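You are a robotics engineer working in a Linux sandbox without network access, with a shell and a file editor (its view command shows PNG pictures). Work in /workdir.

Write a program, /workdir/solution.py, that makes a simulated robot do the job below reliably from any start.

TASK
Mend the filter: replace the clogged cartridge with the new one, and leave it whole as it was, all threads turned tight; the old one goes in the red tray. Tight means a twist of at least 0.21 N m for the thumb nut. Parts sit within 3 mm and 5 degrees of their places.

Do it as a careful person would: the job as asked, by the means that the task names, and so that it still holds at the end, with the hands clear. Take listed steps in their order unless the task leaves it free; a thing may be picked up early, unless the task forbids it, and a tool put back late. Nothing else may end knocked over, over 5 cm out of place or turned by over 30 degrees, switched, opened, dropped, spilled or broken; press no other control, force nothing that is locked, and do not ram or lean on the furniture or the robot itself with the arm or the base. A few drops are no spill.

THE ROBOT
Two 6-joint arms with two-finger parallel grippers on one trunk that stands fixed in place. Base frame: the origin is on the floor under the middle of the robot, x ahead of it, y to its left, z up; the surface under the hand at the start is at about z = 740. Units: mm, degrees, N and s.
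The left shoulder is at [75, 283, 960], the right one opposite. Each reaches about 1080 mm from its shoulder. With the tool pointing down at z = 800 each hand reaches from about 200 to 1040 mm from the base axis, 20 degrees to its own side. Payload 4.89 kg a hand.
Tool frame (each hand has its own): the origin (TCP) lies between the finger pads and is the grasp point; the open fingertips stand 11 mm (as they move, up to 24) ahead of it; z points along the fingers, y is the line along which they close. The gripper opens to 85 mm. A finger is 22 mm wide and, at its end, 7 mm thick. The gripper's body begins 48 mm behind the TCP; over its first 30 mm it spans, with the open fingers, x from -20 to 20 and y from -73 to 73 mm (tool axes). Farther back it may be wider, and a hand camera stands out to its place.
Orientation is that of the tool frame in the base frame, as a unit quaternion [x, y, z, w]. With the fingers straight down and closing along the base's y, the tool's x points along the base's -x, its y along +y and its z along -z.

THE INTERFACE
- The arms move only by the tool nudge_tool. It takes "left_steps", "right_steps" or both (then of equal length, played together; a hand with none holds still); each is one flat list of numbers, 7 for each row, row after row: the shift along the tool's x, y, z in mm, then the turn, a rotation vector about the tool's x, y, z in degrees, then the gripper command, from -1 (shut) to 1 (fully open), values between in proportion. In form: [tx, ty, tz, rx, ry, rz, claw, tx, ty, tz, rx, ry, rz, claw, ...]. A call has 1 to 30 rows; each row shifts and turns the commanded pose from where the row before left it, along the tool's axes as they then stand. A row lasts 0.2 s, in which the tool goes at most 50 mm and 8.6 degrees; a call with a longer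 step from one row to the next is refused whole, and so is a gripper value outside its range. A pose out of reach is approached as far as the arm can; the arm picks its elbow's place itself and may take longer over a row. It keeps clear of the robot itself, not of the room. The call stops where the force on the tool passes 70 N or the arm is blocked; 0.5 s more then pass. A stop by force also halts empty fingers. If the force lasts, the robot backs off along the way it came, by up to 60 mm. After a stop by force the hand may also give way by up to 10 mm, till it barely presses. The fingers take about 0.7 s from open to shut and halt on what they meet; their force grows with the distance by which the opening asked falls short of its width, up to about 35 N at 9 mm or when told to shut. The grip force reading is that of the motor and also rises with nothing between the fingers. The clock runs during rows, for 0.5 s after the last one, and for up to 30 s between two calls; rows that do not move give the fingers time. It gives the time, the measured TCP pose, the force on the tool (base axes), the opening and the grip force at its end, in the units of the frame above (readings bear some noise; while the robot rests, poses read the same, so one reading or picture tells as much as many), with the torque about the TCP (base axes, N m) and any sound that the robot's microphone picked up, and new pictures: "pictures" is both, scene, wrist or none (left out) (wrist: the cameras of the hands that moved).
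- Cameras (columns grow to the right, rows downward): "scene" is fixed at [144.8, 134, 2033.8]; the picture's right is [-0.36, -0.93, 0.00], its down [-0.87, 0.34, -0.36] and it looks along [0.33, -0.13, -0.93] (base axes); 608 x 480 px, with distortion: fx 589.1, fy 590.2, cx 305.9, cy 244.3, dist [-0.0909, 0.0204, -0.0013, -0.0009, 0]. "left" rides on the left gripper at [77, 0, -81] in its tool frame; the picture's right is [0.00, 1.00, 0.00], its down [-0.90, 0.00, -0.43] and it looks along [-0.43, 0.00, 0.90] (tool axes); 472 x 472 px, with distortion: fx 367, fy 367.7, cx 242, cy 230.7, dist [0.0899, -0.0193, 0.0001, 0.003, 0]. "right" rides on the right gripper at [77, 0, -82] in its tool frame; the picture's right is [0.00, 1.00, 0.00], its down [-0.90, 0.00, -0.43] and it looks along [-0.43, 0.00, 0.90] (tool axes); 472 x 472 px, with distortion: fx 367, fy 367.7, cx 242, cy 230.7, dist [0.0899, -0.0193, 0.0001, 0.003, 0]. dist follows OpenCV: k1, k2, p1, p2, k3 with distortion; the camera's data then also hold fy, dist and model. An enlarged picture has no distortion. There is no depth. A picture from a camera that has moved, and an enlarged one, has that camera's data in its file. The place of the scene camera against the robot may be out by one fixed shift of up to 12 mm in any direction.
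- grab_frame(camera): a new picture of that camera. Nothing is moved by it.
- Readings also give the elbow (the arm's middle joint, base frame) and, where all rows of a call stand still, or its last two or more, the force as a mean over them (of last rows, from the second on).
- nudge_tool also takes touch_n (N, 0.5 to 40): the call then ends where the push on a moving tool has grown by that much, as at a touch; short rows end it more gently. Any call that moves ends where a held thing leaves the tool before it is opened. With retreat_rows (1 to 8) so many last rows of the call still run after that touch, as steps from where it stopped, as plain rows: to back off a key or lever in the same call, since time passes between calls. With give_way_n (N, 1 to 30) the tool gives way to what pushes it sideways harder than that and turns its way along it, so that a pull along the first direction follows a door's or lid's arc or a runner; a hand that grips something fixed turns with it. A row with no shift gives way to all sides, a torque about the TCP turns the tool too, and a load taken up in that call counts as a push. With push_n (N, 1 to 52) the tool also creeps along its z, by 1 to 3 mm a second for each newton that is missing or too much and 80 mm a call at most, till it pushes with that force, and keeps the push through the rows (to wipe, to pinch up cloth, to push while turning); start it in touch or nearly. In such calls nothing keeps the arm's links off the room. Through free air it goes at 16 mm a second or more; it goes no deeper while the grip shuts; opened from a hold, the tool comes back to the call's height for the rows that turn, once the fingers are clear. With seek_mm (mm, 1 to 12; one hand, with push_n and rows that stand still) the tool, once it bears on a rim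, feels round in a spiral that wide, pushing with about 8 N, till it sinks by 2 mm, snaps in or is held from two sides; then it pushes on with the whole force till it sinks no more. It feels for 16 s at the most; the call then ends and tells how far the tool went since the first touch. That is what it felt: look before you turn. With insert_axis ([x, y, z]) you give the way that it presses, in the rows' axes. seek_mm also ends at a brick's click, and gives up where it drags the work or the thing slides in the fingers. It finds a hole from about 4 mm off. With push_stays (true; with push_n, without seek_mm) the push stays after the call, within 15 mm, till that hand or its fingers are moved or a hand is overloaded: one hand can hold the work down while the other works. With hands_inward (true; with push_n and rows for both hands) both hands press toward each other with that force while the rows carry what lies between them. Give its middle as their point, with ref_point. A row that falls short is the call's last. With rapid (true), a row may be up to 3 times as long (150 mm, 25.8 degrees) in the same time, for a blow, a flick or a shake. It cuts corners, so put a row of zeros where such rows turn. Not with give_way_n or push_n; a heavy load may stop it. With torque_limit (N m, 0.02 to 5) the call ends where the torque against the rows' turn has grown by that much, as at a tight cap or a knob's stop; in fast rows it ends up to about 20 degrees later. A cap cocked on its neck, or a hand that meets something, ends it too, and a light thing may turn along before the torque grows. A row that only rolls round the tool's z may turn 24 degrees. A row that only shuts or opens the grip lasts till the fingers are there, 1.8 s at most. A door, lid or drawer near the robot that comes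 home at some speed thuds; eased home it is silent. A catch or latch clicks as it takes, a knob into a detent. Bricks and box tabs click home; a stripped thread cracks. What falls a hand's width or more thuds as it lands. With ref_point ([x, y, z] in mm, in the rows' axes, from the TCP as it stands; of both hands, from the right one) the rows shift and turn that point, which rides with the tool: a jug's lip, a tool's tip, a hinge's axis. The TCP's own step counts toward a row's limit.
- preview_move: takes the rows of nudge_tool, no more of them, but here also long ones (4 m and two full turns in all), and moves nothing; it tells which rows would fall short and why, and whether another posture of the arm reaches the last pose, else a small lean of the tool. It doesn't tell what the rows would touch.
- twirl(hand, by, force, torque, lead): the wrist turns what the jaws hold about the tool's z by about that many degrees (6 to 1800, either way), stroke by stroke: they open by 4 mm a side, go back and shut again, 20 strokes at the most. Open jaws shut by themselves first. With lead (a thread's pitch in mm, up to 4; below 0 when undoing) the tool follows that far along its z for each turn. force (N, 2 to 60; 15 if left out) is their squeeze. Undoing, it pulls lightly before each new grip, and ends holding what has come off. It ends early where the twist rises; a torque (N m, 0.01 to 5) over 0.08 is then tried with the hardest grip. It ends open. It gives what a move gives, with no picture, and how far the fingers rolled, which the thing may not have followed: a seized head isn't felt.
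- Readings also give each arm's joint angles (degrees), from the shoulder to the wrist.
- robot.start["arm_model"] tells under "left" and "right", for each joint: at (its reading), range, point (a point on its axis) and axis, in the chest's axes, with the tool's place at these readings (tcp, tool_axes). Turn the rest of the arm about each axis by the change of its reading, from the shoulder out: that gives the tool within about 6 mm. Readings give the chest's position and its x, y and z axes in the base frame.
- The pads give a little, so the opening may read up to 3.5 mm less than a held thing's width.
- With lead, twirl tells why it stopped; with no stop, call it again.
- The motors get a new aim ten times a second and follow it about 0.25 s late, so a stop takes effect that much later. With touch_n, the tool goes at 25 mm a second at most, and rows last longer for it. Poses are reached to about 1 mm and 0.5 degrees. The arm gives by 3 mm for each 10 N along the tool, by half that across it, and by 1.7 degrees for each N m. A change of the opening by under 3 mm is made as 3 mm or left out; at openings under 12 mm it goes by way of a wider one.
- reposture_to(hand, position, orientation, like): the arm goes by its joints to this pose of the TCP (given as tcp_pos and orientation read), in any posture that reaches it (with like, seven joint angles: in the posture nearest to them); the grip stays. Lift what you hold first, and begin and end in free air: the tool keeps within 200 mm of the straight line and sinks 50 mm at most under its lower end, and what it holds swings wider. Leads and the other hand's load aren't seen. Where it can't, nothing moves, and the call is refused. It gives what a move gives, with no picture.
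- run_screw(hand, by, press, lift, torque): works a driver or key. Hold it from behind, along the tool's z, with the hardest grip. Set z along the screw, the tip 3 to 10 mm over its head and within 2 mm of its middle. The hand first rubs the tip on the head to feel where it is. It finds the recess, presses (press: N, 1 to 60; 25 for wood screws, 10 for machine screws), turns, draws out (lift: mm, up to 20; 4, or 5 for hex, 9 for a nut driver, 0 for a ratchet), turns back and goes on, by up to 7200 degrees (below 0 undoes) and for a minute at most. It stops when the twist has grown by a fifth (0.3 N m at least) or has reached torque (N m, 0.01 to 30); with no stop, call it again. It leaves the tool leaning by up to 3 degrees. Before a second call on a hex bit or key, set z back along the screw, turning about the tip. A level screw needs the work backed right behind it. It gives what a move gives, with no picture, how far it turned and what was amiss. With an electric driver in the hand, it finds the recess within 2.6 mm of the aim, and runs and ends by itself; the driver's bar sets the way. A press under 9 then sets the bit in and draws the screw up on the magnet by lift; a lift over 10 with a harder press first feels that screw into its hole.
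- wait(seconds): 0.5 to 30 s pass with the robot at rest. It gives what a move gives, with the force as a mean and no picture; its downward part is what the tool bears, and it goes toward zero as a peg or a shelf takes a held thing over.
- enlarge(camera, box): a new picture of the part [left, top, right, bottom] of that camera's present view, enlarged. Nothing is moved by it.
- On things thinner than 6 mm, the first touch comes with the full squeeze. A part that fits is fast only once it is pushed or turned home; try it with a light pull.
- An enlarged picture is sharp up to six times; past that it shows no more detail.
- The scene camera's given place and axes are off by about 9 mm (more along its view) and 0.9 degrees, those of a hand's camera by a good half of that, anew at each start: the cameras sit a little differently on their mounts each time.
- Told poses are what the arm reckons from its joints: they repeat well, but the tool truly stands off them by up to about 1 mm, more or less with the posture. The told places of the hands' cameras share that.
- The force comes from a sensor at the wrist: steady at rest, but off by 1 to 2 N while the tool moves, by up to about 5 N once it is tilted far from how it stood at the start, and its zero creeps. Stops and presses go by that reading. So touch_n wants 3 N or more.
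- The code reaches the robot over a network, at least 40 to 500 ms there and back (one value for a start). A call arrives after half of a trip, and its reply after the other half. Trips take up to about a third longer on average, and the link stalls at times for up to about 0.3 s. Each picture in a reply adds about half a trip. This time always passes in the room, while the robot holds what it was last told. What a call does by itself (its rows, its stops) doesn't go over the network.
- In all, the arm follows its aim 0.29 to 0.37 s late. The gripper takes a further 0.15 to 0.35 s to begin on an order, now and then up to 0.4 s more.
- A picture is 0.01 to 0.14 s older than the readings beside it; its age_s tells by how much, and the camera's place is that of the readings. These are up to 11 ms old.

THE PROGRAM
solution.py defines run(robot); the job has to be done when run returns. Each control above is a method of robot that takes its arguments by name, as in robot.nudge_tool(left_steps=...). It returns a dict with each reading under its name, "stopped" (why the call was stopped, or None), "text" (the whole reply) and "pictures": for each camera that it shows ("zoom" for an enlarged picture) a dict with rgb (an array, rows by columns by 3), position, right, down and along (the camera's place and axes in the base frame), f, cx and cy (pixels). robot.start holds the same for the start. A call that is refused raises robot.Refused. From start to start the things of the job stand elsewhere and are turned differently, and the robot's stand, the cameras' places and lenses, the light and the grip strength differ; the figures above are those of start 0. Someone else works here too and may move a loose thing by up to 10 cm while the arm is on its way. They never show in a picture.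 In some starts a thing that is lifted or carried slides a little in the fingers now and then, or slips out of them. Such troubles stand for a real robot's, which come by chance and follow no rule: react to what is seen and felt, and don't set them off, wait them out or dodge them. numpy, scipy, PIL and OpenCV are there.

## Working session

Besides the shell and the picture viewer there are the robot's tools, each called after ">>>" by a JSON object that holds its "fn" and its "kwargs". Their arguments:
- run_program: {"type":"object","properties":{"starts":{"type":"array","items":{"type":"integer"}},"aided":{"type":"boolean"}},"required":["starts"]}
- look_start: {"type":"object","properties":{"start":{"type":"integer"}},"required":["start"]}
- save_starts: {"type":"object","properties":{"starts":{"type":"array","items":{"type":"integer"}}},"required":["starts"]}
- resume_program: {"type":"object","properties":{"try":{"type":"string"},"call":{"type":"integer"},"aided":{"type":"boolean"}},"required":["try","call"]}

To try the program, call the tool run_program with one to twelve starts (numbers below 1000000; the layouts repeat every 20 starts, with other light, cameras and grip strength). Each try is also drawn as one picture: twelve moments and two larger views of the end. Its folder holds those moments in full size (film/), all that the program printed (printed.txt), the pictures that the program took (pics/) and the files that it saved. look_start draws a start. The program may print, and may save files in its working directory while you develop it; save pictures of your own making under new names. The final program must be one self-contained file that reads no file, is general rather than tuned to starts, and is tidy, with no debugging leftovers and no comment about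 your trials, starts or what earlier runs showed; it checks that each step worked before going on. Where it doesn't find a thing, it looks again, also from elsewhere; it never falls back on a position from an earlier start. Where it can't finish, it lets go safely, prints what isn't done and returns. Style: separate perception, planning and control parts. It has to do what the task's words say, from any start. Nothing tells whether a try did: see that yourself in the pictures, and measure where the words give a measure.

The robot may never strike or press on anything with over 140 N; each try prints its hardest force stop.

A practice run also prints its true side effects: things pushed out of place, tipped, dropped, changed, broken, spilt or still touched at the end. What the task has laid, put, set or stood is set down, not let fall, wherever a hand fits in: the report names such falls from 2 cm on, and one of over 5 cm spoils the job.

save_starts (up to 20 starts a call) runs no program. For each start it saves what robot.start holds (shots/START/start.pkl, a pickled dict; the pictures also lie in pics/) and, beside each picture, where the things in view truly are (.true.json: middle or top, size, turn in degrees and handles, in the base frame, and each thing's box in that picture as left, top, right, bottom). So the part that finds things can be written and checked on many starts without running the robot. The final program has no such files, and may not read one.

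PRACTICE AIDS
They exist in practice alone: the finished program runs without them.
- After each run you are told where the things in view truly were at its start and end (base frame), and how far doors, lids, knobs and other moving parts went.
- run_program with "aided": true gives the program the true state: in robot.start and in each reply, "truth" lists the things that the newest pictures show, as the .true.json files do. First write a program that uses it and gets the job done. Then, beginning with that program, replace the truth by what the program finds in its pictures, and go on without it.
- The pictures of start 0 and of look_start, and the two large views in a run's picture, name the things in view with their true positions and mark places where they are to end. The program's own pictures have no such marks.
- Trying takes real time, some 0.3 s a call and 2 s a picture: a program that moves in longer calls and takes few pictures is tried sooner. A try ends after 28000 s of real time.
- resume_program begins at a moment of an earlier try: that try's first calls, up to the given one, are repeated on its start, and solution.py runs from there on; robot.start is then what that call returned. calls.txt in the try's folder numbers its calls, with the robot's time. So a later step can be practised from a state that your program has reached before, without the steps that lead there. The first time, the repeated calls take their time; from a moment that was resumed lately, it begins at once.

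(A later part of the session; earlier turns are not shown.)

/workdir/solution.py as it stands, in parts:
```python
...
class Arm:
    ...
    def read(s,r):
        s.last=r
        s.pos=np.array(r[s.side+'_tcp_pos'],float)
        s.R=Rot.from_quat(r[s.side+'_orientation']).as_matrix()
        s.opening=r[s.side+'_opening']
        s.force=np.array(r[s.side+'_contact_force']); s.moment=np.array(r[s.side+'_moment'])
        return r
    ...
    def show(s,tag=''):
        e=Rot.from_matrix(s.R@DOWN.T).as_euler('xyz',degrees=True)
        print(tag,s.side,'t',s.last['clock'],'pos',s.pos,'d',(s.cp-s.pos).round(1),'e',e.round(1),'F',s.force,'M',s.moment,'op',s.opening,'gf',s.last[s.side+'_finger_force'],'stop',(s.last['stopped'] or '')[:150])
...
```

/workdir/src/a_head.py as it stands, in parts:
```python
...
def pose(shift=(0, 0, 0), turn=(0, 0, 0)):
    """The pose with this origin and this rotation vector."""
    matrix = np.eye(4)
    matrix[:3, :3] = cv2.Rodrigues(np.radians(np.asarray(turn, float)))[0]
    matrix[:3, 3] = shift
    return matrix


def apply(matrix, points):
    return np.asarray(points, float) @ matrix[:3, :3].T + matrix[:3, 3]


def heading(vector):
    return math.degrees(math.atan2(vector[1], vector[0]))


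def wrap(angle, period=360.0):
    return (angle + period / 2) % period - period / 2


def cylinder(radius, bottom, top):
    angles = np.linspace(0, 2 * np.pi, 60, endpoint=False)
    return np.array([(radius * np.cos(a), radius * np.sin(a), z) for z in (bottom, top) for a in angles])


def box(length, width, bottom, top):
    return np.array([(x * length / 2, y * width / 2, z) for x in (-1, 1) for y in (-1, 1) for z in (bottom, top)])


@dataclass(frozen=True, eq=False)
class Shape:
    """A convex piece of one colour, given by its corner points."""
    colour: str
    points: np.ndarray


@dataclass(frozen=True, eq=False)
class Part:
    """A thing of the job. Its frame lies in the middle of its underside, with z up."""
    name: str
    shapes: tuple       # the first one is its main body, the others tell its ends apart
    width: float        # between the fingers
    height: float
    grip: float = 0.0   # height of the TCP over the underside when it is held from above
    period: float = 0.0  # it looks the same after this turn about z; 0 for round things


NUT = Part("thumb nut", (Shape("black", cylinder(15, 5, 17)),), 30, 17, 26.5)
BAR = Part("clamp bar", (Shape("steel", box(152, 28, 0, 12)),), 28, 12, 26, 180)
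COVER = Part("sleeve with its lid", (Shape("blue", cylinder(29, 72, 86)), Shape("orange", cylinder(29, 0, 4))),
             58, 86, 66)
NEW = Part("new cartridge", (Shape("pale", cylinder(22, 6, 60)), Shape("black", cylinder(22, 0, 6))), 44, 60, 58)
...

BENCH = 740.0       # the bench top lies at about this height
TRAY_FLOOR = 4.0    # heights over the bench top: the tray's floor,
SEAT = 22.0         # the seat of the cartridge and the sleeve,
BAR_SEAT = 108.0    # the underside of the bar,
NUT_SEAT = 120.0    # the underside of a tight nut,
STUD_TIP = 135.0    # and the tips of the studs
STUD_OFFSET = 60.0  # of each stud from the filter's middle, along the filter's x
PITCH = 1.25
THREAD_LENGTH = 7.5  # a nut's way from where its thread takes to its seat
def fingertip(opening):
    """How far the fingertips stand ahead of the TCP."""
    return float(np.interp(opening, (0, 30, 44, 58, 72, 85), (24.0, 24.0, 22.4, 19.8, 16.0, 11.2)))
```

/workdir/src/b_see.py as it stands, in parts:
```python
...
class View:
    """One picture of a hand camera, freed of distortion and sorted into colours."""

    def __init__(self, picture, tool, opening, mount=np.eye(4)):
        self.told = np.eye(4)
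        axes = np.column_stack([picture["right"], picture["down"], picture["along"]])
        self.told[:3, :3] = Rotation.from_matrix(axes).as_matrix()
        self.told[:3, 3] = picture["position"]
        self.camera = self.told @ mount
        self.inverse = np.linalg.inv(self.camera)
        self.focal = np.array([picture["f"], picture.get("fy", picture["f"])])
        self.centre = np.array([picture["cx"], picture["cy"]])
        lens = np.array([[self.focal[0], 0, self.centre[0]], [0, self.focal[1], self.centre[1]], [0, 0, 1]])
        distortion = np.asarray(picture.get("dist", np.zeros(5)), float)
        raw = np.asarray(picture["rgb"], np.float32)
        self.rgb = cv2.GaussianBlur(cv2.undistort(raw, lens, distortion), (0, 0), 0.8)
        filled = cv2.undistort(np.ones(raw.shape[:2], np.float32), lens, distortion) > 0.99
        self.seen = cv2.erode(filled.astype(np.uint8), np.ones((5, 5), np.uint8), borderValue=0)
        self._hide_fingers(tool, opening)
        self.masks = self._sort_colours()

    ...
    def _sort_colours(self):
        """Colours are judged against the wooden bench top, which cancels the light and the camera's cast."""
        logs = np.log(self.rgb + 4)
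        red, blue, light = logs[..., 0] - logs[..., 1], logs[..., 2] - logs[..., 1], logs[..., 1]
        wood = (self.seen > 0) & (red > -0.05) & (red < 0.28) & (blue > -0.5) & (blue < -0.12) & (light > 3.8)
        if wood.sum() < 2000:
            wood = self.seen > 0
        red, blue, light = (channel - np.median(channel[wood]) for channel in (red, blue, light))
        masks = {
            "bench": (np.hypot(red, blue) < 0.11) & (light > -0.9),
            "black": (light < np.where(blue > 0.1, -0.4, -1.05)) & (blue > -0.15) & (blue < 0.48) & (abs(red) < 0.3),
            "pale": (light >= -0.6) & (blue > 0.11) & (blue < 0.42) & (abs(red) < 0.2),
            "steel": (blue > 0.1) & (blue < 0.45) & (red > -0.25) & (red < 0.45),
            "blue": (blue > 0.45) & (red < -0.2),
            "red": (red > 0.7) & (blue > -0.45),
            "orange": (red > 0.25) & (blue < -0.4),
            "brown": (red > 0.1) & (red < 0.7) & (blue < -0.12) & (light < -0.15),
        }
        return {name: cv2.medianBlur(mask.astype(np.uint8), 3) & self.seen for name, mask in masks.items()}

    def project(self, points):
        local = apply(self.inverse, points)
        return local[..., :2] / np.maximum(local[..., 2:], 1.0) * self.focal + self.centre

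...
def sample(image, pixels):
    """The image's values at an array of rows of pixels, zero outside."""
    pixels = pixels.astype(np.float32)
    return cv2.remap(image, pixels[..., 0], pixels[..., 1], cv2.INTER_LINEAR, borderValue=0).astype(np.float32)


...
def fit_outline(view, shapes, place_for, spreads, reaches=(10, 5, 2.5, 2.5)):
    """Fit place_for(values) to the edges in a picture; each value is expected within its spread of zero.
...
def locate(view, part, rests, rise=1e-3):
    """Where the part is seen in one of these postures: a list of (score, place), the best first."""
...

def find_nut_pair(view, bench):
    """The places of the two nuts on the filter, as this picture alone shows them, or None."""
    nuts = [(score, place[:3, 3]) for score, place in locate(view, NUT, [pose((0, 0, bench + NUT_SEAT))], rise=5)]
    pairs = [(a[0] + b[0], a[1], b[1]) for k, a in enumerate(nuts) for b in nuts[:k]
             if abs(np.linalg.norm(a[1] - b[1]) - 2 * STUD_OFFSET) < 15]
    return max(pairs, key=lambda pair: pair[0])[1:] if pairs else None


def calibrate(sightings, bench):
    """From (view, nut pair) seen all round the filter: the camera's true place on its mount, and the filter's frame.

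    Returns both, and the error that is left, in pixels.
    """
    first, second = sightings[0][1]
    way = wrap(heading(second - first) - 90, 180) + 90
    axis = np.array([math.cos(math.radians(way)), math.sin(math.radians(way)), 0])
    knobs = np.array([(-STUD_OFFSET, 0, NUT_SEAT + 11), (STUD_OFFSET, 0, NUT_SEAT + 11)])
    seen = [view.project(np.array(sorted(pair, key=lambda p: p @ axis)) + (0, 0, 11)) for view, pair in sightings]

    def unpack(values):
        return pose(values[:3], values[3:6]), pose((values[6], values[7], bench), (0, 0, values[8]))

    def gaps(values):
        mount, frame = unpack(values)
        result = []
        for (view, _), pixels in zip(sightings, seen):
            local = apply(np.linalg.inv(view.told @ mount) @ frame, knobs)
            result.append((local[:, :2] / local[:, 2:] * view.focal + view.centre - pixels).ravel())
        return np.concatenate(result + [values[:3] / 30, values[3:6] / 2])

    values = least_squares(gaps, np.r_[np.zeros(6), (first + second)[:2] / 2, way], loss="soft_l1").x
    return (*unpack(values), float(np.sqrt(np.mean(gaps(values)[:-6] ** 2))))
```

View /workdir/v.png

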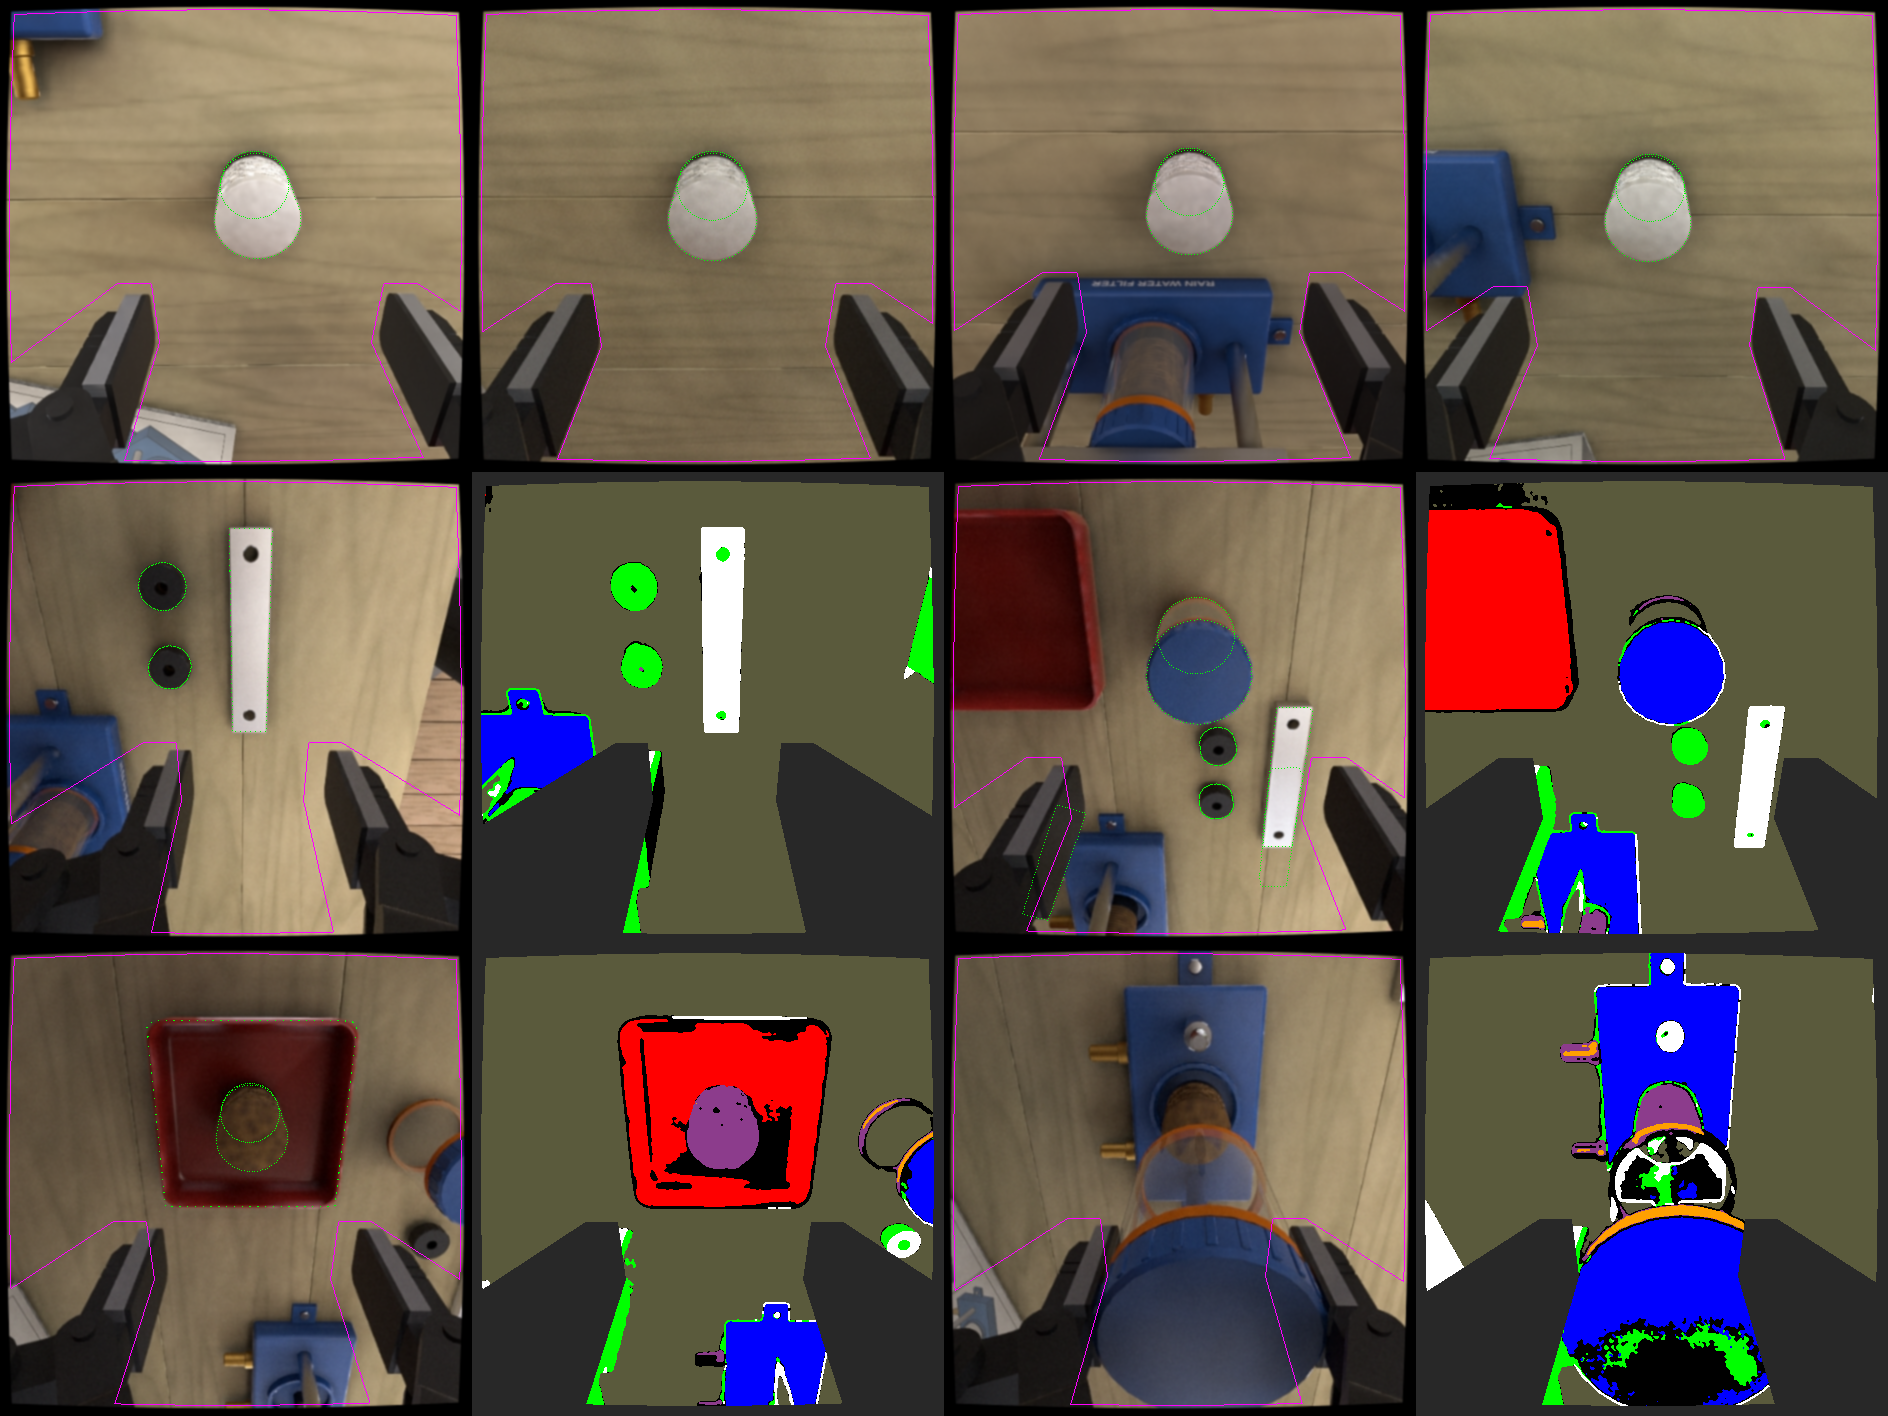

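```bash
cd /workdir && python3 - <<'E'
s=open('src/b_see.py').read()
s=s.replace('''"blue": (blue > 0.45) & (red < -0.2),''','''"blue": (blue > 0.38) & (red < -0.16),''')
s=s.replace('''"red": (red > 0.7) & (blue > -0.45),''','''"red": (red > 0.4) & (blue > -0.2 - 0.25 * (red - 0.4)),''')
s=s.replace('''"orange": (red > 0.25) & (blue < -0.4),''','''"orange": (red > 0.12) & (red - blue > 0.25) & (blue < 0.1),''')
s=s.replace('''"black": (light < np.where(blue > 0.1, -0.4, -1.05))''','''"black": (light < np.where(blue > 0.12, -0.3, -1.05))''')
s=s.replace('''    def __init__(self, picture, tool, opening, mount=np.eye(4)):
''','''    def __init__(self, picture, tool, opening, mount):
        self.tool = tool
''')
s=s.replace('''    def project(self, points):''','''    def silhouette(self, points, margin=0):
        """A mask of the convex piece with these corners, grown by some pixels."""
        mask = np.zeros_like(self.seen)
        cv2.fillConvexPoly(mask, cv2.convexHull(self.project(points).round().astype(np.int32)), 1)
        return cv2.dilate(mask, np.ones((2 * margin + 1, 2 * margin + 1), np.uint8))

    def hide(self, points):
        """Leave out what lies behind a held thing with these corners."""
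        self.seen &= 1 - self.silhouette(points, 5)
        self.masks = {name: mask & self.seen for name, mask in self.masks.items()}

    def share(self, colour, points):
        """The share of the points in sight that show this colour."""
        pixels = self.project(points).reshape(1, -1, 2)
        return float(sample(self.masks[colour], pixels).sum() / max(sample(self.seen, pixels).sum(), 1.0))

    def project(self, points):''')
a=s.index('def find_nut_pair('); b=s.index('def calibrate(')
s=s[:a]+'''def gauge(view, part, hold):
    """How a held part sits in the tool's frame now, given how it sat before; None if it isn't seen."""
    down = view.tool[:3, :3].T @ (0, 0, -1)
    results = []
    for slid in (0, 7, 14, 21):
        start = pose(slid * down) @ hold

        def place_for(values):
            return view.tool @ pose(values[:3], (0, values[3], 0)) @ start

        place, support = fit_outline(view, part.shapes, place_for, (1, 0.3, 10, 5 if part.period else 1e-3))
        results.append((support - 0.004 * slid, place))
    support, place = max(results, key=lambda result: result[0])
    return np.linalg.inv(view.tool) @ place if support > 0.25 else None


def find_nut_pair(view, bench):
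    """The places of the two nuts over the blue base, as this picture alone shows them, or None."""
    level = bench + NUT_SEAT
    nuts = [(score, place[:3, 3]) for score, place in locate(view, NUT, [pose((0, 0, level))], rise=5)
            if abs(place[2, 3] - level) < 35]
    plate = [(x, y, SEAT) for x in np.linspace(-70, 70, 9) for y in np.linspace(-40, 40, 7)]
    best, pair = 0.0, None
    for k, (first_score, first) in enumerate(nuts):
        for second_score, second in nuts[:k]:
            frame = pose((first + second) / 2 - (0, 0, NUT_SEAT), (0, 0, heading(second - first)))
            if (first_score + second_score > best and abs(np.linalg.norm(second - first) - 2 * STUD_OFFSET) < 15
                    and view.share("blue", apply(frame, plate)) > 0.3):
                best, pair = first_score + second_score, (first, second)
    return pair


def clearance_map(view, bench, middle, ignore=None, cell=4.0, half=100):
    """A function that tells how far points round the middle are from anything that isn't seen to be bare bench."""
    bare = cv2.medianBlur(view.masks["bench"], 7)
    if ignore is not None:
        bare |= view.silhouette(ignore, 6)
    steps = np.arange(-half, half + 1) * cell
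    grid = np.dstack(np.meshgrid(middle[0] + steps, middle[1] + steps, [bench]))
    distance = cell * cv2.distanceTransform(sample(bare, view.project(grid)).astype(np.uint8), cv2.DIST_L2, 5)

    def clearance(points):
        cells = (np.asarray(points)[..., :2] - middle[:2]) / cell + half
        return sample(distance, cells.reshape(1, -1, 2)).reshape(cells.shape[:-1])

    return clearance


'''+s[b:]
open('src/b_see.py','w').write(s)

s=open('src/a_head.py').read()
a=s.index('@dataclass(frozen=True, eq=False)\nclass Part'); b=s.index('BENCH = 740')
s=s[:a]+'''@dataclass(frozen=True, eq=False)
class Part:
    """A thing of the job. Its frame lies in the middle of its underside, with z up."""
    name: str
    shapes: tuple        # the first one is its main body
    hull: np.ndarray     # the corners of the whole
    width: float         # between the fingers
    grip: float = 0.0    # height of the TCP over the underside when it is held from above
    period: float = 0.0  # it looks the same after this turn about z; 0 for round things


NUT = Part("thumb nut", (Shape("black", cylinder(15, 5, 17)),), cylinder(15, 0, 17), 30, 26.5)
BAR = Part("clamp bar", (Shape("steel", box(152, 28, 0, 12)),), box(152, 28, 0, 12), 28, 26, 180)
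COVER = Part("sleeve with its lid", (Shape("blue", cylinder(29, 72, 86)), Shape("orange", cylinder(29, 0, 4))),
             cylinder(29, 0, 86), 58, 66)
NEW = Part("new cartridge", (Shape("pale", cylinder(21.8, 6, 60)), Shape("black", cylinder(22, 0, 6))),
           cylinder(22, 0, 60), 44, 58)
OLD = Part("clogged cartridge", (Shape("brown", cylinder(21.8, 6, 60)), Shape("black", cylinder(22, 0, 6))),
           cylinder(22, 0, 60), 44, 57)
TRAY = Part("red tray", (Shape("red", box(128, 128, 2, 35)),), box(130, 130, 0, 35), 130, period=90)

'''+s[b:]
open('src/a_head.py','w').write(s)
E
cat > src/c_plan.py <<'E'

# ---------------------------------------------------------------------------------------------
# Planning
# ---------------------------------------------------------------------------------------------

YAW_RANGE = 125.0      # the wrist can take any yaw within this, anywhere over the bench
TRAVEL = 200.0         # heights over the bench top: of an empty hand's TCP on its way,
CARRY = 160.0          # of a carried thing's underside,
OVERVIEW = 330.0       # and of the TCP for a wide view


def tool_pose(point, yaw, tilt=0.0):
    """The tool pointing down, turned by yaw about the vertical, then tilted about its closing line."""
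    return pose(point, (0, 0, yaw)) @ pose(turn=(0, 180 + tilt, 0))


def rows_between(poses, claw):
    """The rows of nudge_tool that lead through these poses."""
    rows = []
    for before, after in zip(poses, poses[1:]):
        change = np.linalg.inv(before) @ after
        rows.append([*change[:3, 3], *Rotation.from_matrix(change[:3, :3]).as_rotvec(degrees=True), claw])
    return rows


def straight_way(start, end, step, turn=8.0):
    """Poses on the straight way from one (x, y, z, yaw, tilt) to another, without the first."""
    change = end - start
    count = max(1, math.ceil(np.linalg.norm(change[:3]) / step), math.ceil(np.linalg.norm(change[3:]) / turn))
    return [tool_pose(state[:3], *state[3:]) for state in np.linspace(start, end, count + 1)[1:]]


def nearest_yaw(yaw, period, wanted):
    """Of the yaws that are as good as this one, the one that the wrist can take nearest to the wanted one."""
    options = [yaw + k * period for k in range(-8, 9) if abs(yaw + k * period) <= YAW_RANGE]
    return min(options, key=lambda option: abs(option - wanted))


def standing(part, level):
    """The postures in which a part stands upright at this level."""
    return [pose((0, 0, level), (0, 0, yaw)) for yaw in np.arange(0, part.period or 1, 10)]


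def choose_grasp_yaw(clearance, point, opening, options, wanted):
    """The yaw that leaves the most room for the open fingers, and then for the gripper's body and the camera."""
    fingers = np.array([(x, side * (opening / 2 + y), 0) for x in (-11, 11) for y in (0, 10) for side in (-1, 1)])
    body = np.array([(0, -70, 0), (0, 70, 0), (60, 0, 0), (95, 0, 0)])

    def cost(yaw):
        tool = tool_pose(point, yaw)
        return (np.maximum(0, 8 - clearance(apply(tool, fingers))).sum()
                + 0.2 * np.maximum(0, 25 - clearance(apply(tool, body))).sum() + 0.02 * abs(yaw - wanted))

    return min(options, key=cost)


def parking_spots(clearance, part, frame, outward):
    """Free places for a part, in front of the filter and to this side of it, the best first."""
    spots = np.array([frame[:3, 3] + (ahead, outward * aside, 0)
                      for ahead in range(-210, 41, 10) for aside in range(-40, 381, 10)])
    spots = spots[spots[:, 0] > 350]
    length = np.ptp(part.hull[:, 0]) - part.width
    spine = np.linspace(-length / 2, length / 2, 5)[:, None] * frame[:3, 0]
    room = clearance(spots[:, None] + spine).min(1) - part.width / 2
    merit = np.minimum(room, 55) - 0.1 * np.linalg.norm(spots - frame[:3, 3], axis=1)
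    return [spots[k] for k in np.argsort(-merit) if room[k] > 25]


def search_points(near):
    """Places on the bench to look at, the nearest to this one first."""
    points = [np.array([x, y], float) for x in (420, 620) for y in (-400, -150, 150, 400)]
    return sorted(points, key=lambda point: np.linalg.norm(point - near[:2]))

E
cat > src/d_arm.py <<'E'

# ---------------------------------------------------------------------------------------------
# Control of one arm
# ---------------------------------------------------------------------------------------------


class Mishap(Exception):
    """A step went wrong in a way that another try may put right."""


class Failure(Exception):
    """The job can't go on."""


class Arm:
    """One arm. Rows act on the commanded pose, so that pose is kept here as the aim."""

    def __init__(self, robot, side):
        self.robot, self.side = robot, side
        self.outward = 1 if side == "left" else -1
        model = robot.start["arm_model"][side]
        self.roll_sign = np.sign(np.dot(model["axis"][-1], model["tool_axes"][2]))
        self.roll_limit = model["range"][-1][1] - 10
        self.mount = np.eye(4)  # the camera's true pose against its told one
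        self.frame = None       # the filter's frame as this arm reckons it
        self.part = None        # what the fingers hold,
        self.hold = None        # and its pose in the tool's frame
        self.claw = 1.0
        self._read(robot.start)
        self.aim = self.tool.copy()

    def _read(self, reply):
        self.tool = pose(reply[f"{self.side}_tcp_pos"])
        self.tool[:3, :3] = Rotation.from_quat(reply[f"{self.side}_orientation"]).as_matrix()
        self.opening = reply[f"{self.side}_opening"]
        self.lift_force = reply[f"{self.side}_contact_force"][2]
        self.twist = reply[f"{self.side}_moment"][2]  # grows as the hand meets resistance turning clockwise
        self.wrist = self.roll_sign * reply[f"{self.side}_joint angles"][-1]  # grows clockwise from above

    @property
    def state(self):
        """The aim as (x, y, z, yaw, tilt), with the yaw counted the way the wrist is wound."""
        yaw = wrap(heading(self.aim[:3, 1]) - 90 + self.wrist) - self.wrist
        pointing = tool_pose((0, 0, 0), yaw)[:3, :3].T @ self.aim[:3, 2]
        return np.r_[self.aim[:3, 3], yaw, math.degrees(math.atan2(pointing[0], pointing[2]))]

    @property
    def point(self):
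        return self.aim[:3, 3].copy()

    @property
    def bench(self):
        return BENCH if self.frame is None else self.frame[2, 3]

    @property
    def load(self):
        """The pose of the held part."""
        return self.tool @ self.hold

    @property
    def underside(self):
        """The height of the held part's lowest point."""
        return apply(self.load, self.part.hull)[:, 2].min()

    def _nudge(self, rows, **options):
        reply = self.robot.nudge_tool(**{f"{self.side}_steps": [float(v) for row in rows for v in row]}, **options)
        self._read(reply)
        return reply["stopped"]

    def _check_load(self, stopped):
        if self.part and (self.opening < self.part.width - 5 or "left the tool" in (stopped or "")):
            self.part, self.aim = None, self.tool.copy()
            raise Mishap("it slipped out of the fingers")

    def follow(self, poses, pause=0, **limit):
        """Lead the aim through these poses. Tells whether the given limit, a touch or a torque, ended the way early."""
        poses = list(poses) + [poses[-1]] * pause
        for first in range(0, len(poses), 30):
            start, chunk = self.aim, poses[first:first + 30]
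            stopped = self._nudge(rows_between([start] + chunk, self.claw), **limit)
            self._check_load(stopped)
            self.aim = chunk[-1].copy()
            if stopped and "touch_n" in limit:
                way = self.aim[:3, 3] - start[:3, 3]
                self.aim[:3, 3] = start[:3, 3] + way * ((self.tool - start)[:3, 3] @ way) / max(way @ way, 1e-6)
                if np.linalg.norm((self.aim - self.tool)[:3, 3]) > 2.5:
                    self.aim = self.tool.copy()
                return True
            if stopped or np.linalg.norm((self.aim - self.tool)[:3, 3]) > 8:
                self.aim = self.tool.copy()
                if stopped and limit:
                    return True
                raise Mishap(f"the arm was held up ({stopped})")
        return False

    def go(self, point, yaw=None, tilt=None, step=45.0, pause=0, **limit):
        start = self.state
        end = np.r_[point, start[3] if yaw is None else yaw, start[4] if tilt is None else tilt]
        return self.follow(straight_way(start, end, step), pause, **limit)

    def go_to_height(self, height, **options):
        return self.go(np.r_[self.point[:2], height], **options)

    def travel(self, point, yaw, tilt=0.0):
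        """Go up, across and down to a point, but no lower than is clear of all that stands on the bench."""
        clear = self.bench + TRAVEL
        if self.part:
            clear = max(clear - 15, self.bench + CARRY + self.tool[2, 3] - self.underside)
        if self.point[2] < clear - 3:
            self.go_to_height(clear, step=10 if self.part else 25)
        self.go(np.r_[point[:2], max(clear, point[2])], yaw, tilt, step=25 if self.part else 45)

    def settle(self, point, offset=(0, 0, 0)):
        """Bring a point of the tool's frame closely over this point, going by the readings."""
        for _ in range(4):
            error = (point - apply(self.tool, offset)) * (1, 1, 0)
            if np.linalg.norm(error) < 0.35:
                break
            self.go(self.point + error, step=10)
            self.aim[:2, 3] = (point - self.aim[:3, :3] @ offset)[:2]

    def can_reach(self, point, yaw, tilt=0.0):
        way = straight_way(self.state, np.r_[point, yaw, tilt], 200, 60)
        rows = rows_between([self.aim] + way, self.claw)
        reply = self.robot.preview_move(**{f"{self.side}_steps": [float(v) for row in rows for v in row]})
        return "short" not in reply["text"]

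    def roll(self, angle, rate=24.0, advance=0.0, pause=0, **limit):
        """Turn clockwise about the tool's z, going ahead by so much on the way."""
        count = max(1, math.ceil(abs(angle) / (rate - 0.01)))
        shares = np.arange(1, count + 1) / count
        return self.follow([self.aim @ pose((0, 0, advance * s), (0, 0, angle * s)) for s in shares], pause, **limit)

    def wind_to(self, wrist):
        self.roll(wrist - self.wrist)

    def open_to(self, opening):
        self.part = None
        self.claw = float(np.clip(opening / 42.5 - 1, -1, 1))
        if abs(self.opening - opening) > 1.5:
            self.follow([self.aim])

    def close_on(self, part):
        """Shut the fingers; tells whether they hold something as wide as this part."""
        self.claw = -1.0
        self.follow([self.aim])
        return -4 < self.opening - part.width < 2.5

    def seek(self, width):
        """Let the held part feel its way off a rim and into its seat."""
        stopped = self._nudge([[0, 0, 0, 0, 0, 0, self.claw]] * 2, push_n=6, seek_mm=width)
        self.aim = self.tool.copy()
        self._check_load(stopped)

    def look(self):
        picture = self.robot.grab_frame(camera=self.side)["pictures"][self.side]
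        return View(picture, self.tool, self.opening, self.mount)

E
cat > src/e_job.py <<'E'

# ---------------------------------------------------------------------------------------------
# The job
# ---------------------------------------------------------------------------------------------

TIGHT = 0.32  # the twist that the nuts are given: half as much again as is asked
TRIES = 6


@dataclass(eq=False)
class Item:
    """A part of the filter, its seat in the filter's frame, and what is known of it."""
    part: Part
    seat: tuple
    rim: float              # height of the first thing that it may meet on its way down to its seat
    seated: bool = True
    point: np.ndarray = None  # where it was last known to be, when off its seat
    free_run: float = 0.0   # of a nut: the turn from its seat that its thread is known to last


class Job:
    def __init__(self, robot):
        self.left, self.right = Arm(robot, "left"), Arm(robot, "right")
        self.arm = self.right  # the one at work
        self.main = self.right  # the one on the tray's side
        self.tray = None
        self.nuts = [Item(NUT, (side * STUD_OFFSET, 0, NUT_SEAT), STUD_TIP) for side in (-1, 1)]
        self.bar = Item(BAR, (0, 0, BAR_SEAT), STUD_TIP)
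        self.cover = Item(COVER, (0, 0, SEAT), SEAT + 60)
        self.old = Item(OLD, (0, 0, SEAT), SEAT + 12)
        self.new = Item(NEW, (0, 0, SEAT), SEAT + 12, seated=False)

    def steps(self):
        first, second = self.nuts
        return [
            ("find the filter and the tray", self.survey),
            ("take the first nut off", lambda: self.handle(first, self.park)),
            ("take the second nut off", lambda: self.handle(second, self.park)),
            ("take the bar off", lambda: self.handle(self.bar, self.park)),
            ("take the sleeve and the lid off", lambda: self.handle(self.cover, self.park)),
            ("put the clogged cartridge in the tray", lambda: self.handle(self.old, self.put_in_tray)),
            ("fit the new cartridge", lambda: self.handle(self.new, self.fit)),
            ("fit the sleeve and the lid", lambda: self.handle(self.cover, self.fit)),
            ("fit the bar", lambda: self.handle(self.bar, self.fit)),
            ("screw the first nut on", lambda: self.handle(first, self.screw_on)),
            ("screw the second nut on", lambda: self.handle(second, self.screw_on)),
            ("tighten the nuts", self.tighten_both),
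            ("check the filter and the tray", self.check),
        ]

    # Sharing the bench between the arms

    def rest(self, arm):
        middle = 0 if self.main.frame is None else self.main.frame[1, 3]
        point = np.array([430, arm.outward * max(400, arm.outward * middle + 350), arm.bench + OVERVIEW])
        if np.linalg.norm(arm.point - point) > 20:
            arm.travel(point, 0)

    def other(self, arm):
        return self.left if arm is self.right else self.right

    def use(self, arm):
        self.rest(self.other(arm))
        self.arm = arm
        return arm

    def arm_for(self, point):
        """The main arm, unless the point lies well over on the other one's side."""
        return self.main if self.main.outward * point[1] > -150 else self.other(self.main)

    def overlook(self, arm, point):
        """A wide view of the bench round this point, from as high as the arm can get there."""
        for height in (OVERVIEW, OVERVIEW - 60):
            place = np.array([max(point[0], 380), point[1], arm.bench + height])
            if arm.can_reach(place, 0):
                self.use(arm).travel(place, 0)
                return arm.look()
        return None

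    # Finding things

    def survey(self):
        middle = self.find_filter()
        for arm in (self.left, self.right):
            self.measure_filter(self.use(arm), middle)
            middle = arm.frame[:3, 3]
        self.tray = self.search(TRAY, middle + (0, -250, 0))[0]
        self.main = self.left if self.tray[1, 3] > middle[1] else self.right
        self.new.point = middle - (0, 200 * self.main.outward, 0)

    def find_filter(self):
        for point in [(520, -60), (520, 120)] + search_points(np.array([520, 0])):
            view = self.overlook(self.arm_for(np.add(point, (0, 50))), point)
            pair = view and find_nut_pair(view, BENCH)
            if pair:
                return (pair[0] + pair[1]) / 2
        raise Failure("the filter wasn't found")

    def measure_filter(self, arm, middle):
        """Look at the nuts from all round and touch the bar: that places both the filter and the hand's camera."""
        sightings = []
        for turn in (0, 20):
            for yaw, height in ((0, 255), (-120, 200), (-45, 225), (45, 200), (120, 225), (0, 195)):
                arm.travel(np.r_[middle[:2], BENCH + height], yaw * (1 - turn / 100) + turn)
                view = arm.look()
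                pair = find_nut_pair(view, BENCH)
                if pair:
                    sightings.append((view, pair))
            if len(sightings) >= 5:
                _, frame, error = calibrate(sightings, BENCH)
                if error < 0.8:
                    break
        else:
            raise Failure("the nuts weren't seen well enough")
        arm.travel(np.r_[frame[:2, 3], 0], heading(frame[:3, 0]) - 90)
        arm.open_to(30)
        top = NUT_SEAT + fingertip(30)
        if not (arm.go_to_height(BENCH + top + 8, step=5, touch_n=4)
                or arm.go_to_height(BENCH + top - 25, step=2, touch_n=4)):
            raise Failure("the bar wasn't felt")
        arm.mount, arm.frame, _ = calibrate(sightings, arm.tool[2, 3] - top)
        arm.go_to_height(arm.bench + TRAVEL)
        arm.open_to(85)

    def sight(self, view, part, near):
        """The place of a loose part in this view, the nearest to the given point if there are several; or None."""
        bench = self.arm.bench
        around = cylinder(np.ptp(part.hull[:, 0]) / 2 + 15, 0, 0)
        places = [place for score, place in locate(view, part, standing(part, bench))
                  if score > 0.65 and view.share("bench", place[:3, 3] + around) > 0.3]
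        return min(places, key=lambda place: np.linalg.norm(place[:2, 3] - near[:2]), default=None)

    def search(self, part, near):
        """Look for a loose part where it is expected, and then all over the bench; gives its place and the view."""
        for point in [near] + search_points(near):
            view = self.overlook(self.arm_for(point), point)
            place = view and self.sight(view, part, near)
            if place is not None:
                return place, view
        raise Failure(f"the {part.name} wasn't found")

    # Taking things

    def handle(self, item, put):
        """Take an item from wherever it is and put it where it belongs, anew after each mishap."""
        for _ in range(TRIES):
            try:
                if self.arm.part is None:
                    if put == self.park:
                        self.spot = self.choose_spot(item.part)
                    self.take(item)
                put(item)
                return
            except Mishap as mishap:
                print(f"{item.part.name}: {mishap}")
                if self.arm.part is None:
                    if self.arm.claw == -1 and not item.seated:
                        item.point = self.arm.point
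                    self.arm.open_to(item.part.width + 20)
        raise Failure(f"the {item.part.name} couldn't be handled")

    def take(self, item):
        if not item.seated:
            self.take_from_bench(item)
        elif item.part is NUT:
            self.unscrew(item)
        else:
            self.take_from_seat(item)
        arm = self.arm
        lifted = arm.point + (0, 0, 30)
        arm.go(lifted, step=8)
        item.seated = False
        arm.travel(lifted, None)

    def seat_yaw(self, arm):
        """The yaw at which the fingers pass between the posts."""
        return nearest_yaw(heading(arm.frame[:3, 0]), 180, -90 * arm.outward)

    def reach_seat(self, item, yaw, rise=0.0):
        """Put the open fingers round a part on the filter."""
        arm = self.use(self.main)
        point = apply(arm.frame, item.seat) + (0, 0, item.part.grip + rise)
        arm.travel(point, yaw)
        arm.open_to(item.part.width + 16)
        if item.part is NUT:
            arm.wind_to(0)
        arm.settle(point)
        if arm.go(point, step=5, touch_n=6):
            raise Mishap("the hand met something over the filter")
        arm.settle(point)
        return arm

    def take_from_seat(self, item):
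        arm = self.reach_seat(item, self.seat_yaw(self.main))
        if not arm.close_on(item.part):
            item.seated = False
            raise Mishap("it isn't on its seat")
        arm.part, arm.hold = item.part, np.linalg.inv(arm.tool) @ arm.frame @ pose(item.seat)
        self.regauge()

    def take_from_bench(self, item):
        part = item.part
        place, view = self.search(part, item.point)
        item.point = place[:3, 3]
        arm = self.arm
        opening = min(85, part.width + 22)
        clearance = clearance_map(view, arm.bench, item.point, ignore=apply(place, part.hull))
        wanted = 0 if part is NEW else self.seat_yaw(arm)
        options = np.arange(-120, 121, 15)
        if part.period:
            options = [nearest_yaw(heading(place[:3, 0]), 180, yaw) for yaw in (-90, 90)]
        yaw = choose_grasp_yaw(clearance, item.point, opening, options, wanted)
        arm.travel(item.point, yaw)
        arm.open_to(opening)
        if arm.go(item.point + (0, 0, part.grip + 75), step=5, touch_n=6):
            raise Mishap("the hand met something on its way down")
        place = self.sight(arm.look(), part, item.point)
        if place is None or np.linalg.norm(place[:3, 3] - item.point) > 25:
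            raise Mishap("it isn't where it was seen")
        item.point = place[:3, 3]
        if part.period:
            yaw = nearest_yaw(heading(place[:3, 0]), 180, yaw)
        arm.go(np.r_[item.point[:2], arm.point[2]], yaw, step=10)
        arm.settle(item.point)
        if arm.go(item.point + (0, 0, part.grip), step=5, touch_n=6):
            raise Mishap("the hand met something on its way down")
        if not arm.close_on(part):
            raise Mishap("the fingers missed it")
        arm.part, arm.hold = part, np.linalg.inv(arm.tool) @ place
        arm.hold[1, 3] = 0
        self.regauge()

    def regauge(self):
        """Look how the load sits in the fingers: it may have slid."""
        arm = self.arm
        hold = gauge(arm.look(), arm.part, arm.hold)
        if hold is not None:
            arm.hold = hold
        return hold is not None

    # Putting things down

    def lower(self, level):
        """Lower the load till it bears on something; gives how far its underside then is over this level."""
        arm = self.arm
        drop = arm.underside - level
        if drop < 15 or not arm.go(arm.point - (0, 0, drop - 12), step=5, touch_n=4):
            arm.go(arm.point - (0, 0, arm.underside - level + 4), step=2, touch_n=4)
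        if arm.underside - level > 2:
            self.regauge()
        return arm.underside - level

    def release(self):
        arm = self.arm
        arm.open_to(min(85, arm.part.width + 16))
        arm.go(arm.point + (0, 0, 70), step=15)

    def choose_spot(self, part):
        arm = self.main
        middle = arm.frame[:3, 3] + (-90, 170 * arm.outward, 0)
        view = self.overlook(arm, middle)
        spots = parking_spots(clearance_map(view, arm.bench, middle), part, arm.frame, arm.outward) if view else []
        for spot in spots[:40:4]:
            if arm.can_reach(spot + (0, 0, part.grip), self.seat_yaw(arm)):
                return spot
        raise Failure(f"there is no room to put the {part.name} down")

    def park(self, item):
        arm = self.arm
        arm.travel(self.spot, self.seat_yaw(arm))
        if abs(self.lower(arm.bench)) > 4:
            self.spot = self.spot + (-30, 0, 0)
            raise Mishap("something is in the way where it was to be put down")
        item.point = arm.load[:3, 3]
        self.release()
        if self.sight(arm.look(), item.part, item.point) is None:
            raise Mishap("it doesn't stand where it was put down")

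    def put_in_tray(self, item):
        arm = self.arm
        arm.travel(self.tray[:3, 3] + (60, 0, 250), 0)
        view = arm.look()
        view.hide(apply(arm.load, arm.part.hull))
        tray = self.sight(view, TRAY, self.tray[:3, 3])
        self.tray = self.search(TRAY, self.tray[:3, 3])[0] if tray is None else tray
        arm.travel(self.tray[:3, 3], 0)
        gap = self.lower(arm.bench + TRAY_FLOOR)
        view = arm.look()
        view.hide(apply(arm.load, arm.part.hull))
        if abs(gap) > 5 or view.share("red", arm.load[:3, 3] + cylinder(32, 0, 0)) < 0.7:
            raise Mishap("it isn't on the tray's floor")
        item.point = arm.load[:3, 3]
        self.release()

    def insert(self, item, level, wrist=None):
        """Bring the load down on to its seat till its underside is at this height over the bench."""
        arm = self.arm
        seat = apply(arm.frame, item.seat)
        arm.travel(seat, self.seat_yaw(arm))
        if wrist is not None:
            arm.wind_to(wrist)
        self.regauge()
        arm.settle(seat, arm.hold[:3, 3])
        if not arm.go(arm.point - (0, 0, arm.underside - arm.bench - item.rim - 6), step=5, touch_n=4):
            self.regauge()
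            arm.settle(seat, arm.hold[:3, 3])
        gap = self.lower(arm.bench + level)
        if gap > 2.5:
            arm.seek(3)
            self.regauge()
            gap = self.lower(arm.bench + level)
        if gap > 2.5:
            raise Mishap(f"it stays {gap:.0f} mm over its seat")

    def fit(self, item):
        self.insert(item, item.seat[2])
        item.seated = True
        self.release()

    # The nuts

    def grip_nut(self):
        if not self.arm.close_on(NUT):
            raise Mishap("the fingers don't find it on its stud")

    def unscrew(self, item):
        """Undo a nut stroke by stroke, till a light pull lifts it."""
        arm = self.reach_seat(item, 0, rise=min(THREAD_LENGTH, item.free_run / 360 * PITCH))
        for _ in range(14):
            arm.wind_to(arm.roll_limit)
            idle = arm.lift_force
            self.grip_nut()
            stroke = arm.wrist + arm.roll_limit
            arm.roll(-stroke, advance=-stroke / 360 * PITCH)
            point, hold = arm.point, np.linalg.inv(tool_pose((0, 0, NUT.grip), 0))
            arm.go(point + (0, 0, 3.5), step=2, pause=2)
            if arm.lift_force > idle - 3.5:
                arm.part, arm.hold = NUT, hold
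                return
            item.free_run += stroke
            arm.go(point, step=2)
            arm.open_to(NUT.width + 10)
        raise Failure("a nut doesn't come off")

    def screw_on(self, item):
        """Set a nut on its stud and run it down till it bears on the bar."""
        arm = self.arm
        self.insert(item, NUT_SEAT + THREAD_LENGTH, wrist=-arm.roll_limit)
        item.seated = True
        arm.go(arm.point - (0, 0, 1.2), step=2)
        lowest = arm.bench + NUT_SEAT + NUT.grip
        turned = 0.0
        while turned < item.free_run + 1080:
            stroke = arm.roll_limit - arm.wrist
            quick = turned + stroke < item.free_run + 20
            advance = min(stroke / 360 * PITCH, max(0.0, arm.point[2] - lowest))
            bears = arm.roll(stroke, 24 if quick else 7, advance, torque_limit=0.15 if quick else 0.06)
            turned += stroke
            arm.open_to(NUT.width + 10)
            if bears:
                arm.go(arm.point + (0, 0, 50))
                return
            height = max(lowest, lowest + THREAD_LENGTH - 1 - turned / 360 * PITCH)
            arm.go(np.r_[apply(arm.frame, item.seat)[:2], height])
            arm.wind_to(-arm.roll_limit)
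            self.grip_nut()
        raise Failure("a nut doesn't run down")

    def tighten(self, item):
        """Turn a nut on in small steps till the wrist feels the full twist."""
        arm = self.reach_seat(item, 0)
        arm.wind_to(-90)
        arm.roll(0, pause=2)
        idle = arm.twist
        self.grip_nut()
        while arm.twist - idle < TIGHT:
            if arm.wrist > arm.roll_limit - 5:
                raise Failure("a nut doesn't come tight")
            arm.roll(float(np.clip((TIGHT - arm.twist + idle) / 0.05, 1.5, 4)), pause=2)
        arm.open_to(NUT.width + 16)
        arm.go(arm.point + (0, 0, 50))

    def tighten_both(self):
        for item in (self.nuts[1], self.nuts[0], self.nuts[1]):
            self.tighten(item)

    def check(self):
        arm = self.use(self.main)
        arm.travel(arm.frame[:3, 3] + (0, 0, 210), 0)
        arm.open_to(85)
        arm.look()

    def withdraw(self):
        for arm in (self.arm, self.other(self.arm)):
            self.rest(arm)


def run(robot):
    job = Job(robot)
    steps = job.steps()
    try:
        while steps:
            steps[0][1]()
            del steps[0]
        print("The filter is mended.")
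    except (Failure, Mishap, robot.Refused) as reason:
        print(f"Stopped: {reason}. Not done: {'; '.join(name for name, _ in steps)}.")
    job.withdraw()
E
cat > src/z_dev.py <<'E'


# ======== development only ========
import builtins, pickle, traceback, time as _time
np.set_printoptions(suppress=True, precision=2, linewidth=250)
_log = open('log.txt', 'w')
_S = dict(n=0, t=0.0, calls=0, truth=[])
def log(*a): builtins.print(*a, file=_log, flush=True)
def print(*a): log('##', *a); builtins.print(f"[{_S['t']:.0f}]", *a)
def _wrap(owner, name, show=lambda r: r, before=None):
    f = getattr(owner, name) if owner else globals()[name]
    def g(*a, **k):
        if before: log('>>', name, before(*a, **k))
        r = f(*a, **k)
        if show: log('  =', name, show(r))
        return r
    setattr(owner, name, g) if owner else globals().__setitem__(name, g)
class _Robot:
    def __init__(s, r): s.r = r; s.start = r.start; s.Refused = r.Refused
    def __getattr__(s, name):
        def f(**k):
            _S['calls'] += 1
            r = getattr(s.r, name)(**k)
            _S['t'] = r.get('clock', _S['t']); _S['last'] = r
            if name == 'preview_move': log('    preview', r['text'][:200].replace('\n', ' | '))
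            return r
        return f
_follow = Arm.follow
def _state(s): return f"#{_S['calls']} t{_S['t']:.0f} {s.side[0]} {s.tool[:3,3]} yaw {s.state[3]:.0f} tilt {s.state[4]:.0f} w {s.wrist:.0f} d {(s.aim-s.tool)[:3,3]} op {s.opening} F {_S['last'][s.side+'_contact_force']} Mz {s.twist} {(_S['last']['stopped'] or '')[:70]}"
def _f(s, poses, pause=0, **limit):
    try: return _follow(s, poses, pause, **limit)
    finally: log('   ', _state(s), limit or '')
Arm.follow = _f
_seek = Arm.seek
def _sk(s, w):
    try: return _seek(s, w)
    finally: log('    SEEK', _state(s), [l for l in _S['last']['text'].split('\n') if not l.startswith(('left_', 'right_', 'chest'))])
Arm.seek = _sk
_vinit = View.__init__
def _vi(s, picture, tool, opening, mount):
    _vinit(s, picture, tool, opening, mount)
    _S['n'] += 1; truth = _S['last'].get('truth', [])
    p = dict(picture); p.update(tcp=tool[:3, 3], R=tool[:3, :3], opening=opening, mount=mount, truth=truth)
    pickle.dump(p, open(f"v{_S['n']:03d}.pkl", 'wb'))
    log(f"    VIEW v{_S['n']:03d} #{_S['calls']}", '; '.join(f"{t['name'].split()[0][:3]}{t['name'].split()[-1][:3]} {np.array(t['centre']).astype(int).tolist()}" + (f" tilt {t['tilt']}" if t['tilt'] else '') for t in truth if 'centre' in t and t['name'] != 'leaflet' and np.linalg.norm(np.array(t['centre'][:2]) - tool[:2, 3]) < 130))
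View.__init__ = _vi
_pl = lambda T: None if T is None else f"{T[:3,3]} z-axis {T[:3,2]} yaw {heading(T[:3,0]):.1f}"
_gauge = gauge
def gauge(view, part, hold):
    r = _gauge(view, part, hold); log('  = gauge', part.name, 'was', hold[:3, 3], 'now', _pl(r)); return r
_wrap(None, 'calibrate', lambda r: f"mount {r[0][:3,3]} frame {_pl(r[1])} err {r[2]:.2f}")
_wrap(None, 'locate', lambda r: [(round(s, 2), p[:3, 3].round(1).tolist()) for s, p in r])
_wrap(None, 'choose_grasp_yaw')
for _n in ('lower', 'choose_spot'): _wrap(Job, _n)
for _n in ('take', 'park', 'put_in_tray', 'insert', 'screw_on', 'tighten'): _wrap(Job, _n, None, lambda s, item, *a, **k: item.part.name)
_run = run
def run(robot):
    try: _run(_Robot(robot))
    except Exception: print(traceback.format_exc()[-900:])
    builtins.print('time', _S['t'], 'calls', _S['calls'])
E
cat > mk.sh <<'E'
#!/bin/bash
# dev build: ./mk.sh [extra files]; final build: ./mk.sh final
cd /workdir
if [ "$1" = final ]; then cat src/[a-y]_*.py > solution.py; else cat src/[a-z]_*.py "$@" > solution.py; fi
python3 -m py_compile solution.py && wc -l solution.py
E
chmod +x mk.sh; ./mk.sh; grep -rh -i "preview" runs/*/calls.txt | head -3
```

```text
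1076 solution.py
```

```bash
cd /workdir && cat > dev/p1.py <<'E'
def run(robot):
    a=Arm(robot,'right')
    for pt,yaw in (((520,-60,1070),0),((620,400,1070),0),((633,100,1070),0),((380,-100,1070),0),((350,0,766),90),((1200,-300,800),0),((520,-60,900),250)):
        way=straight_way(a.state,np.r_[pt,yaw,0],200,60)
        r=robot.preview_move(right_steps=[float(v) for row in rows_between([a.aim]+way,1.0) for v in row])
        builtins.print(pt,{k:v for k,v in r.items()})
E
./mk.sh dev/p1.py
```

```text
1082 solution.py
```

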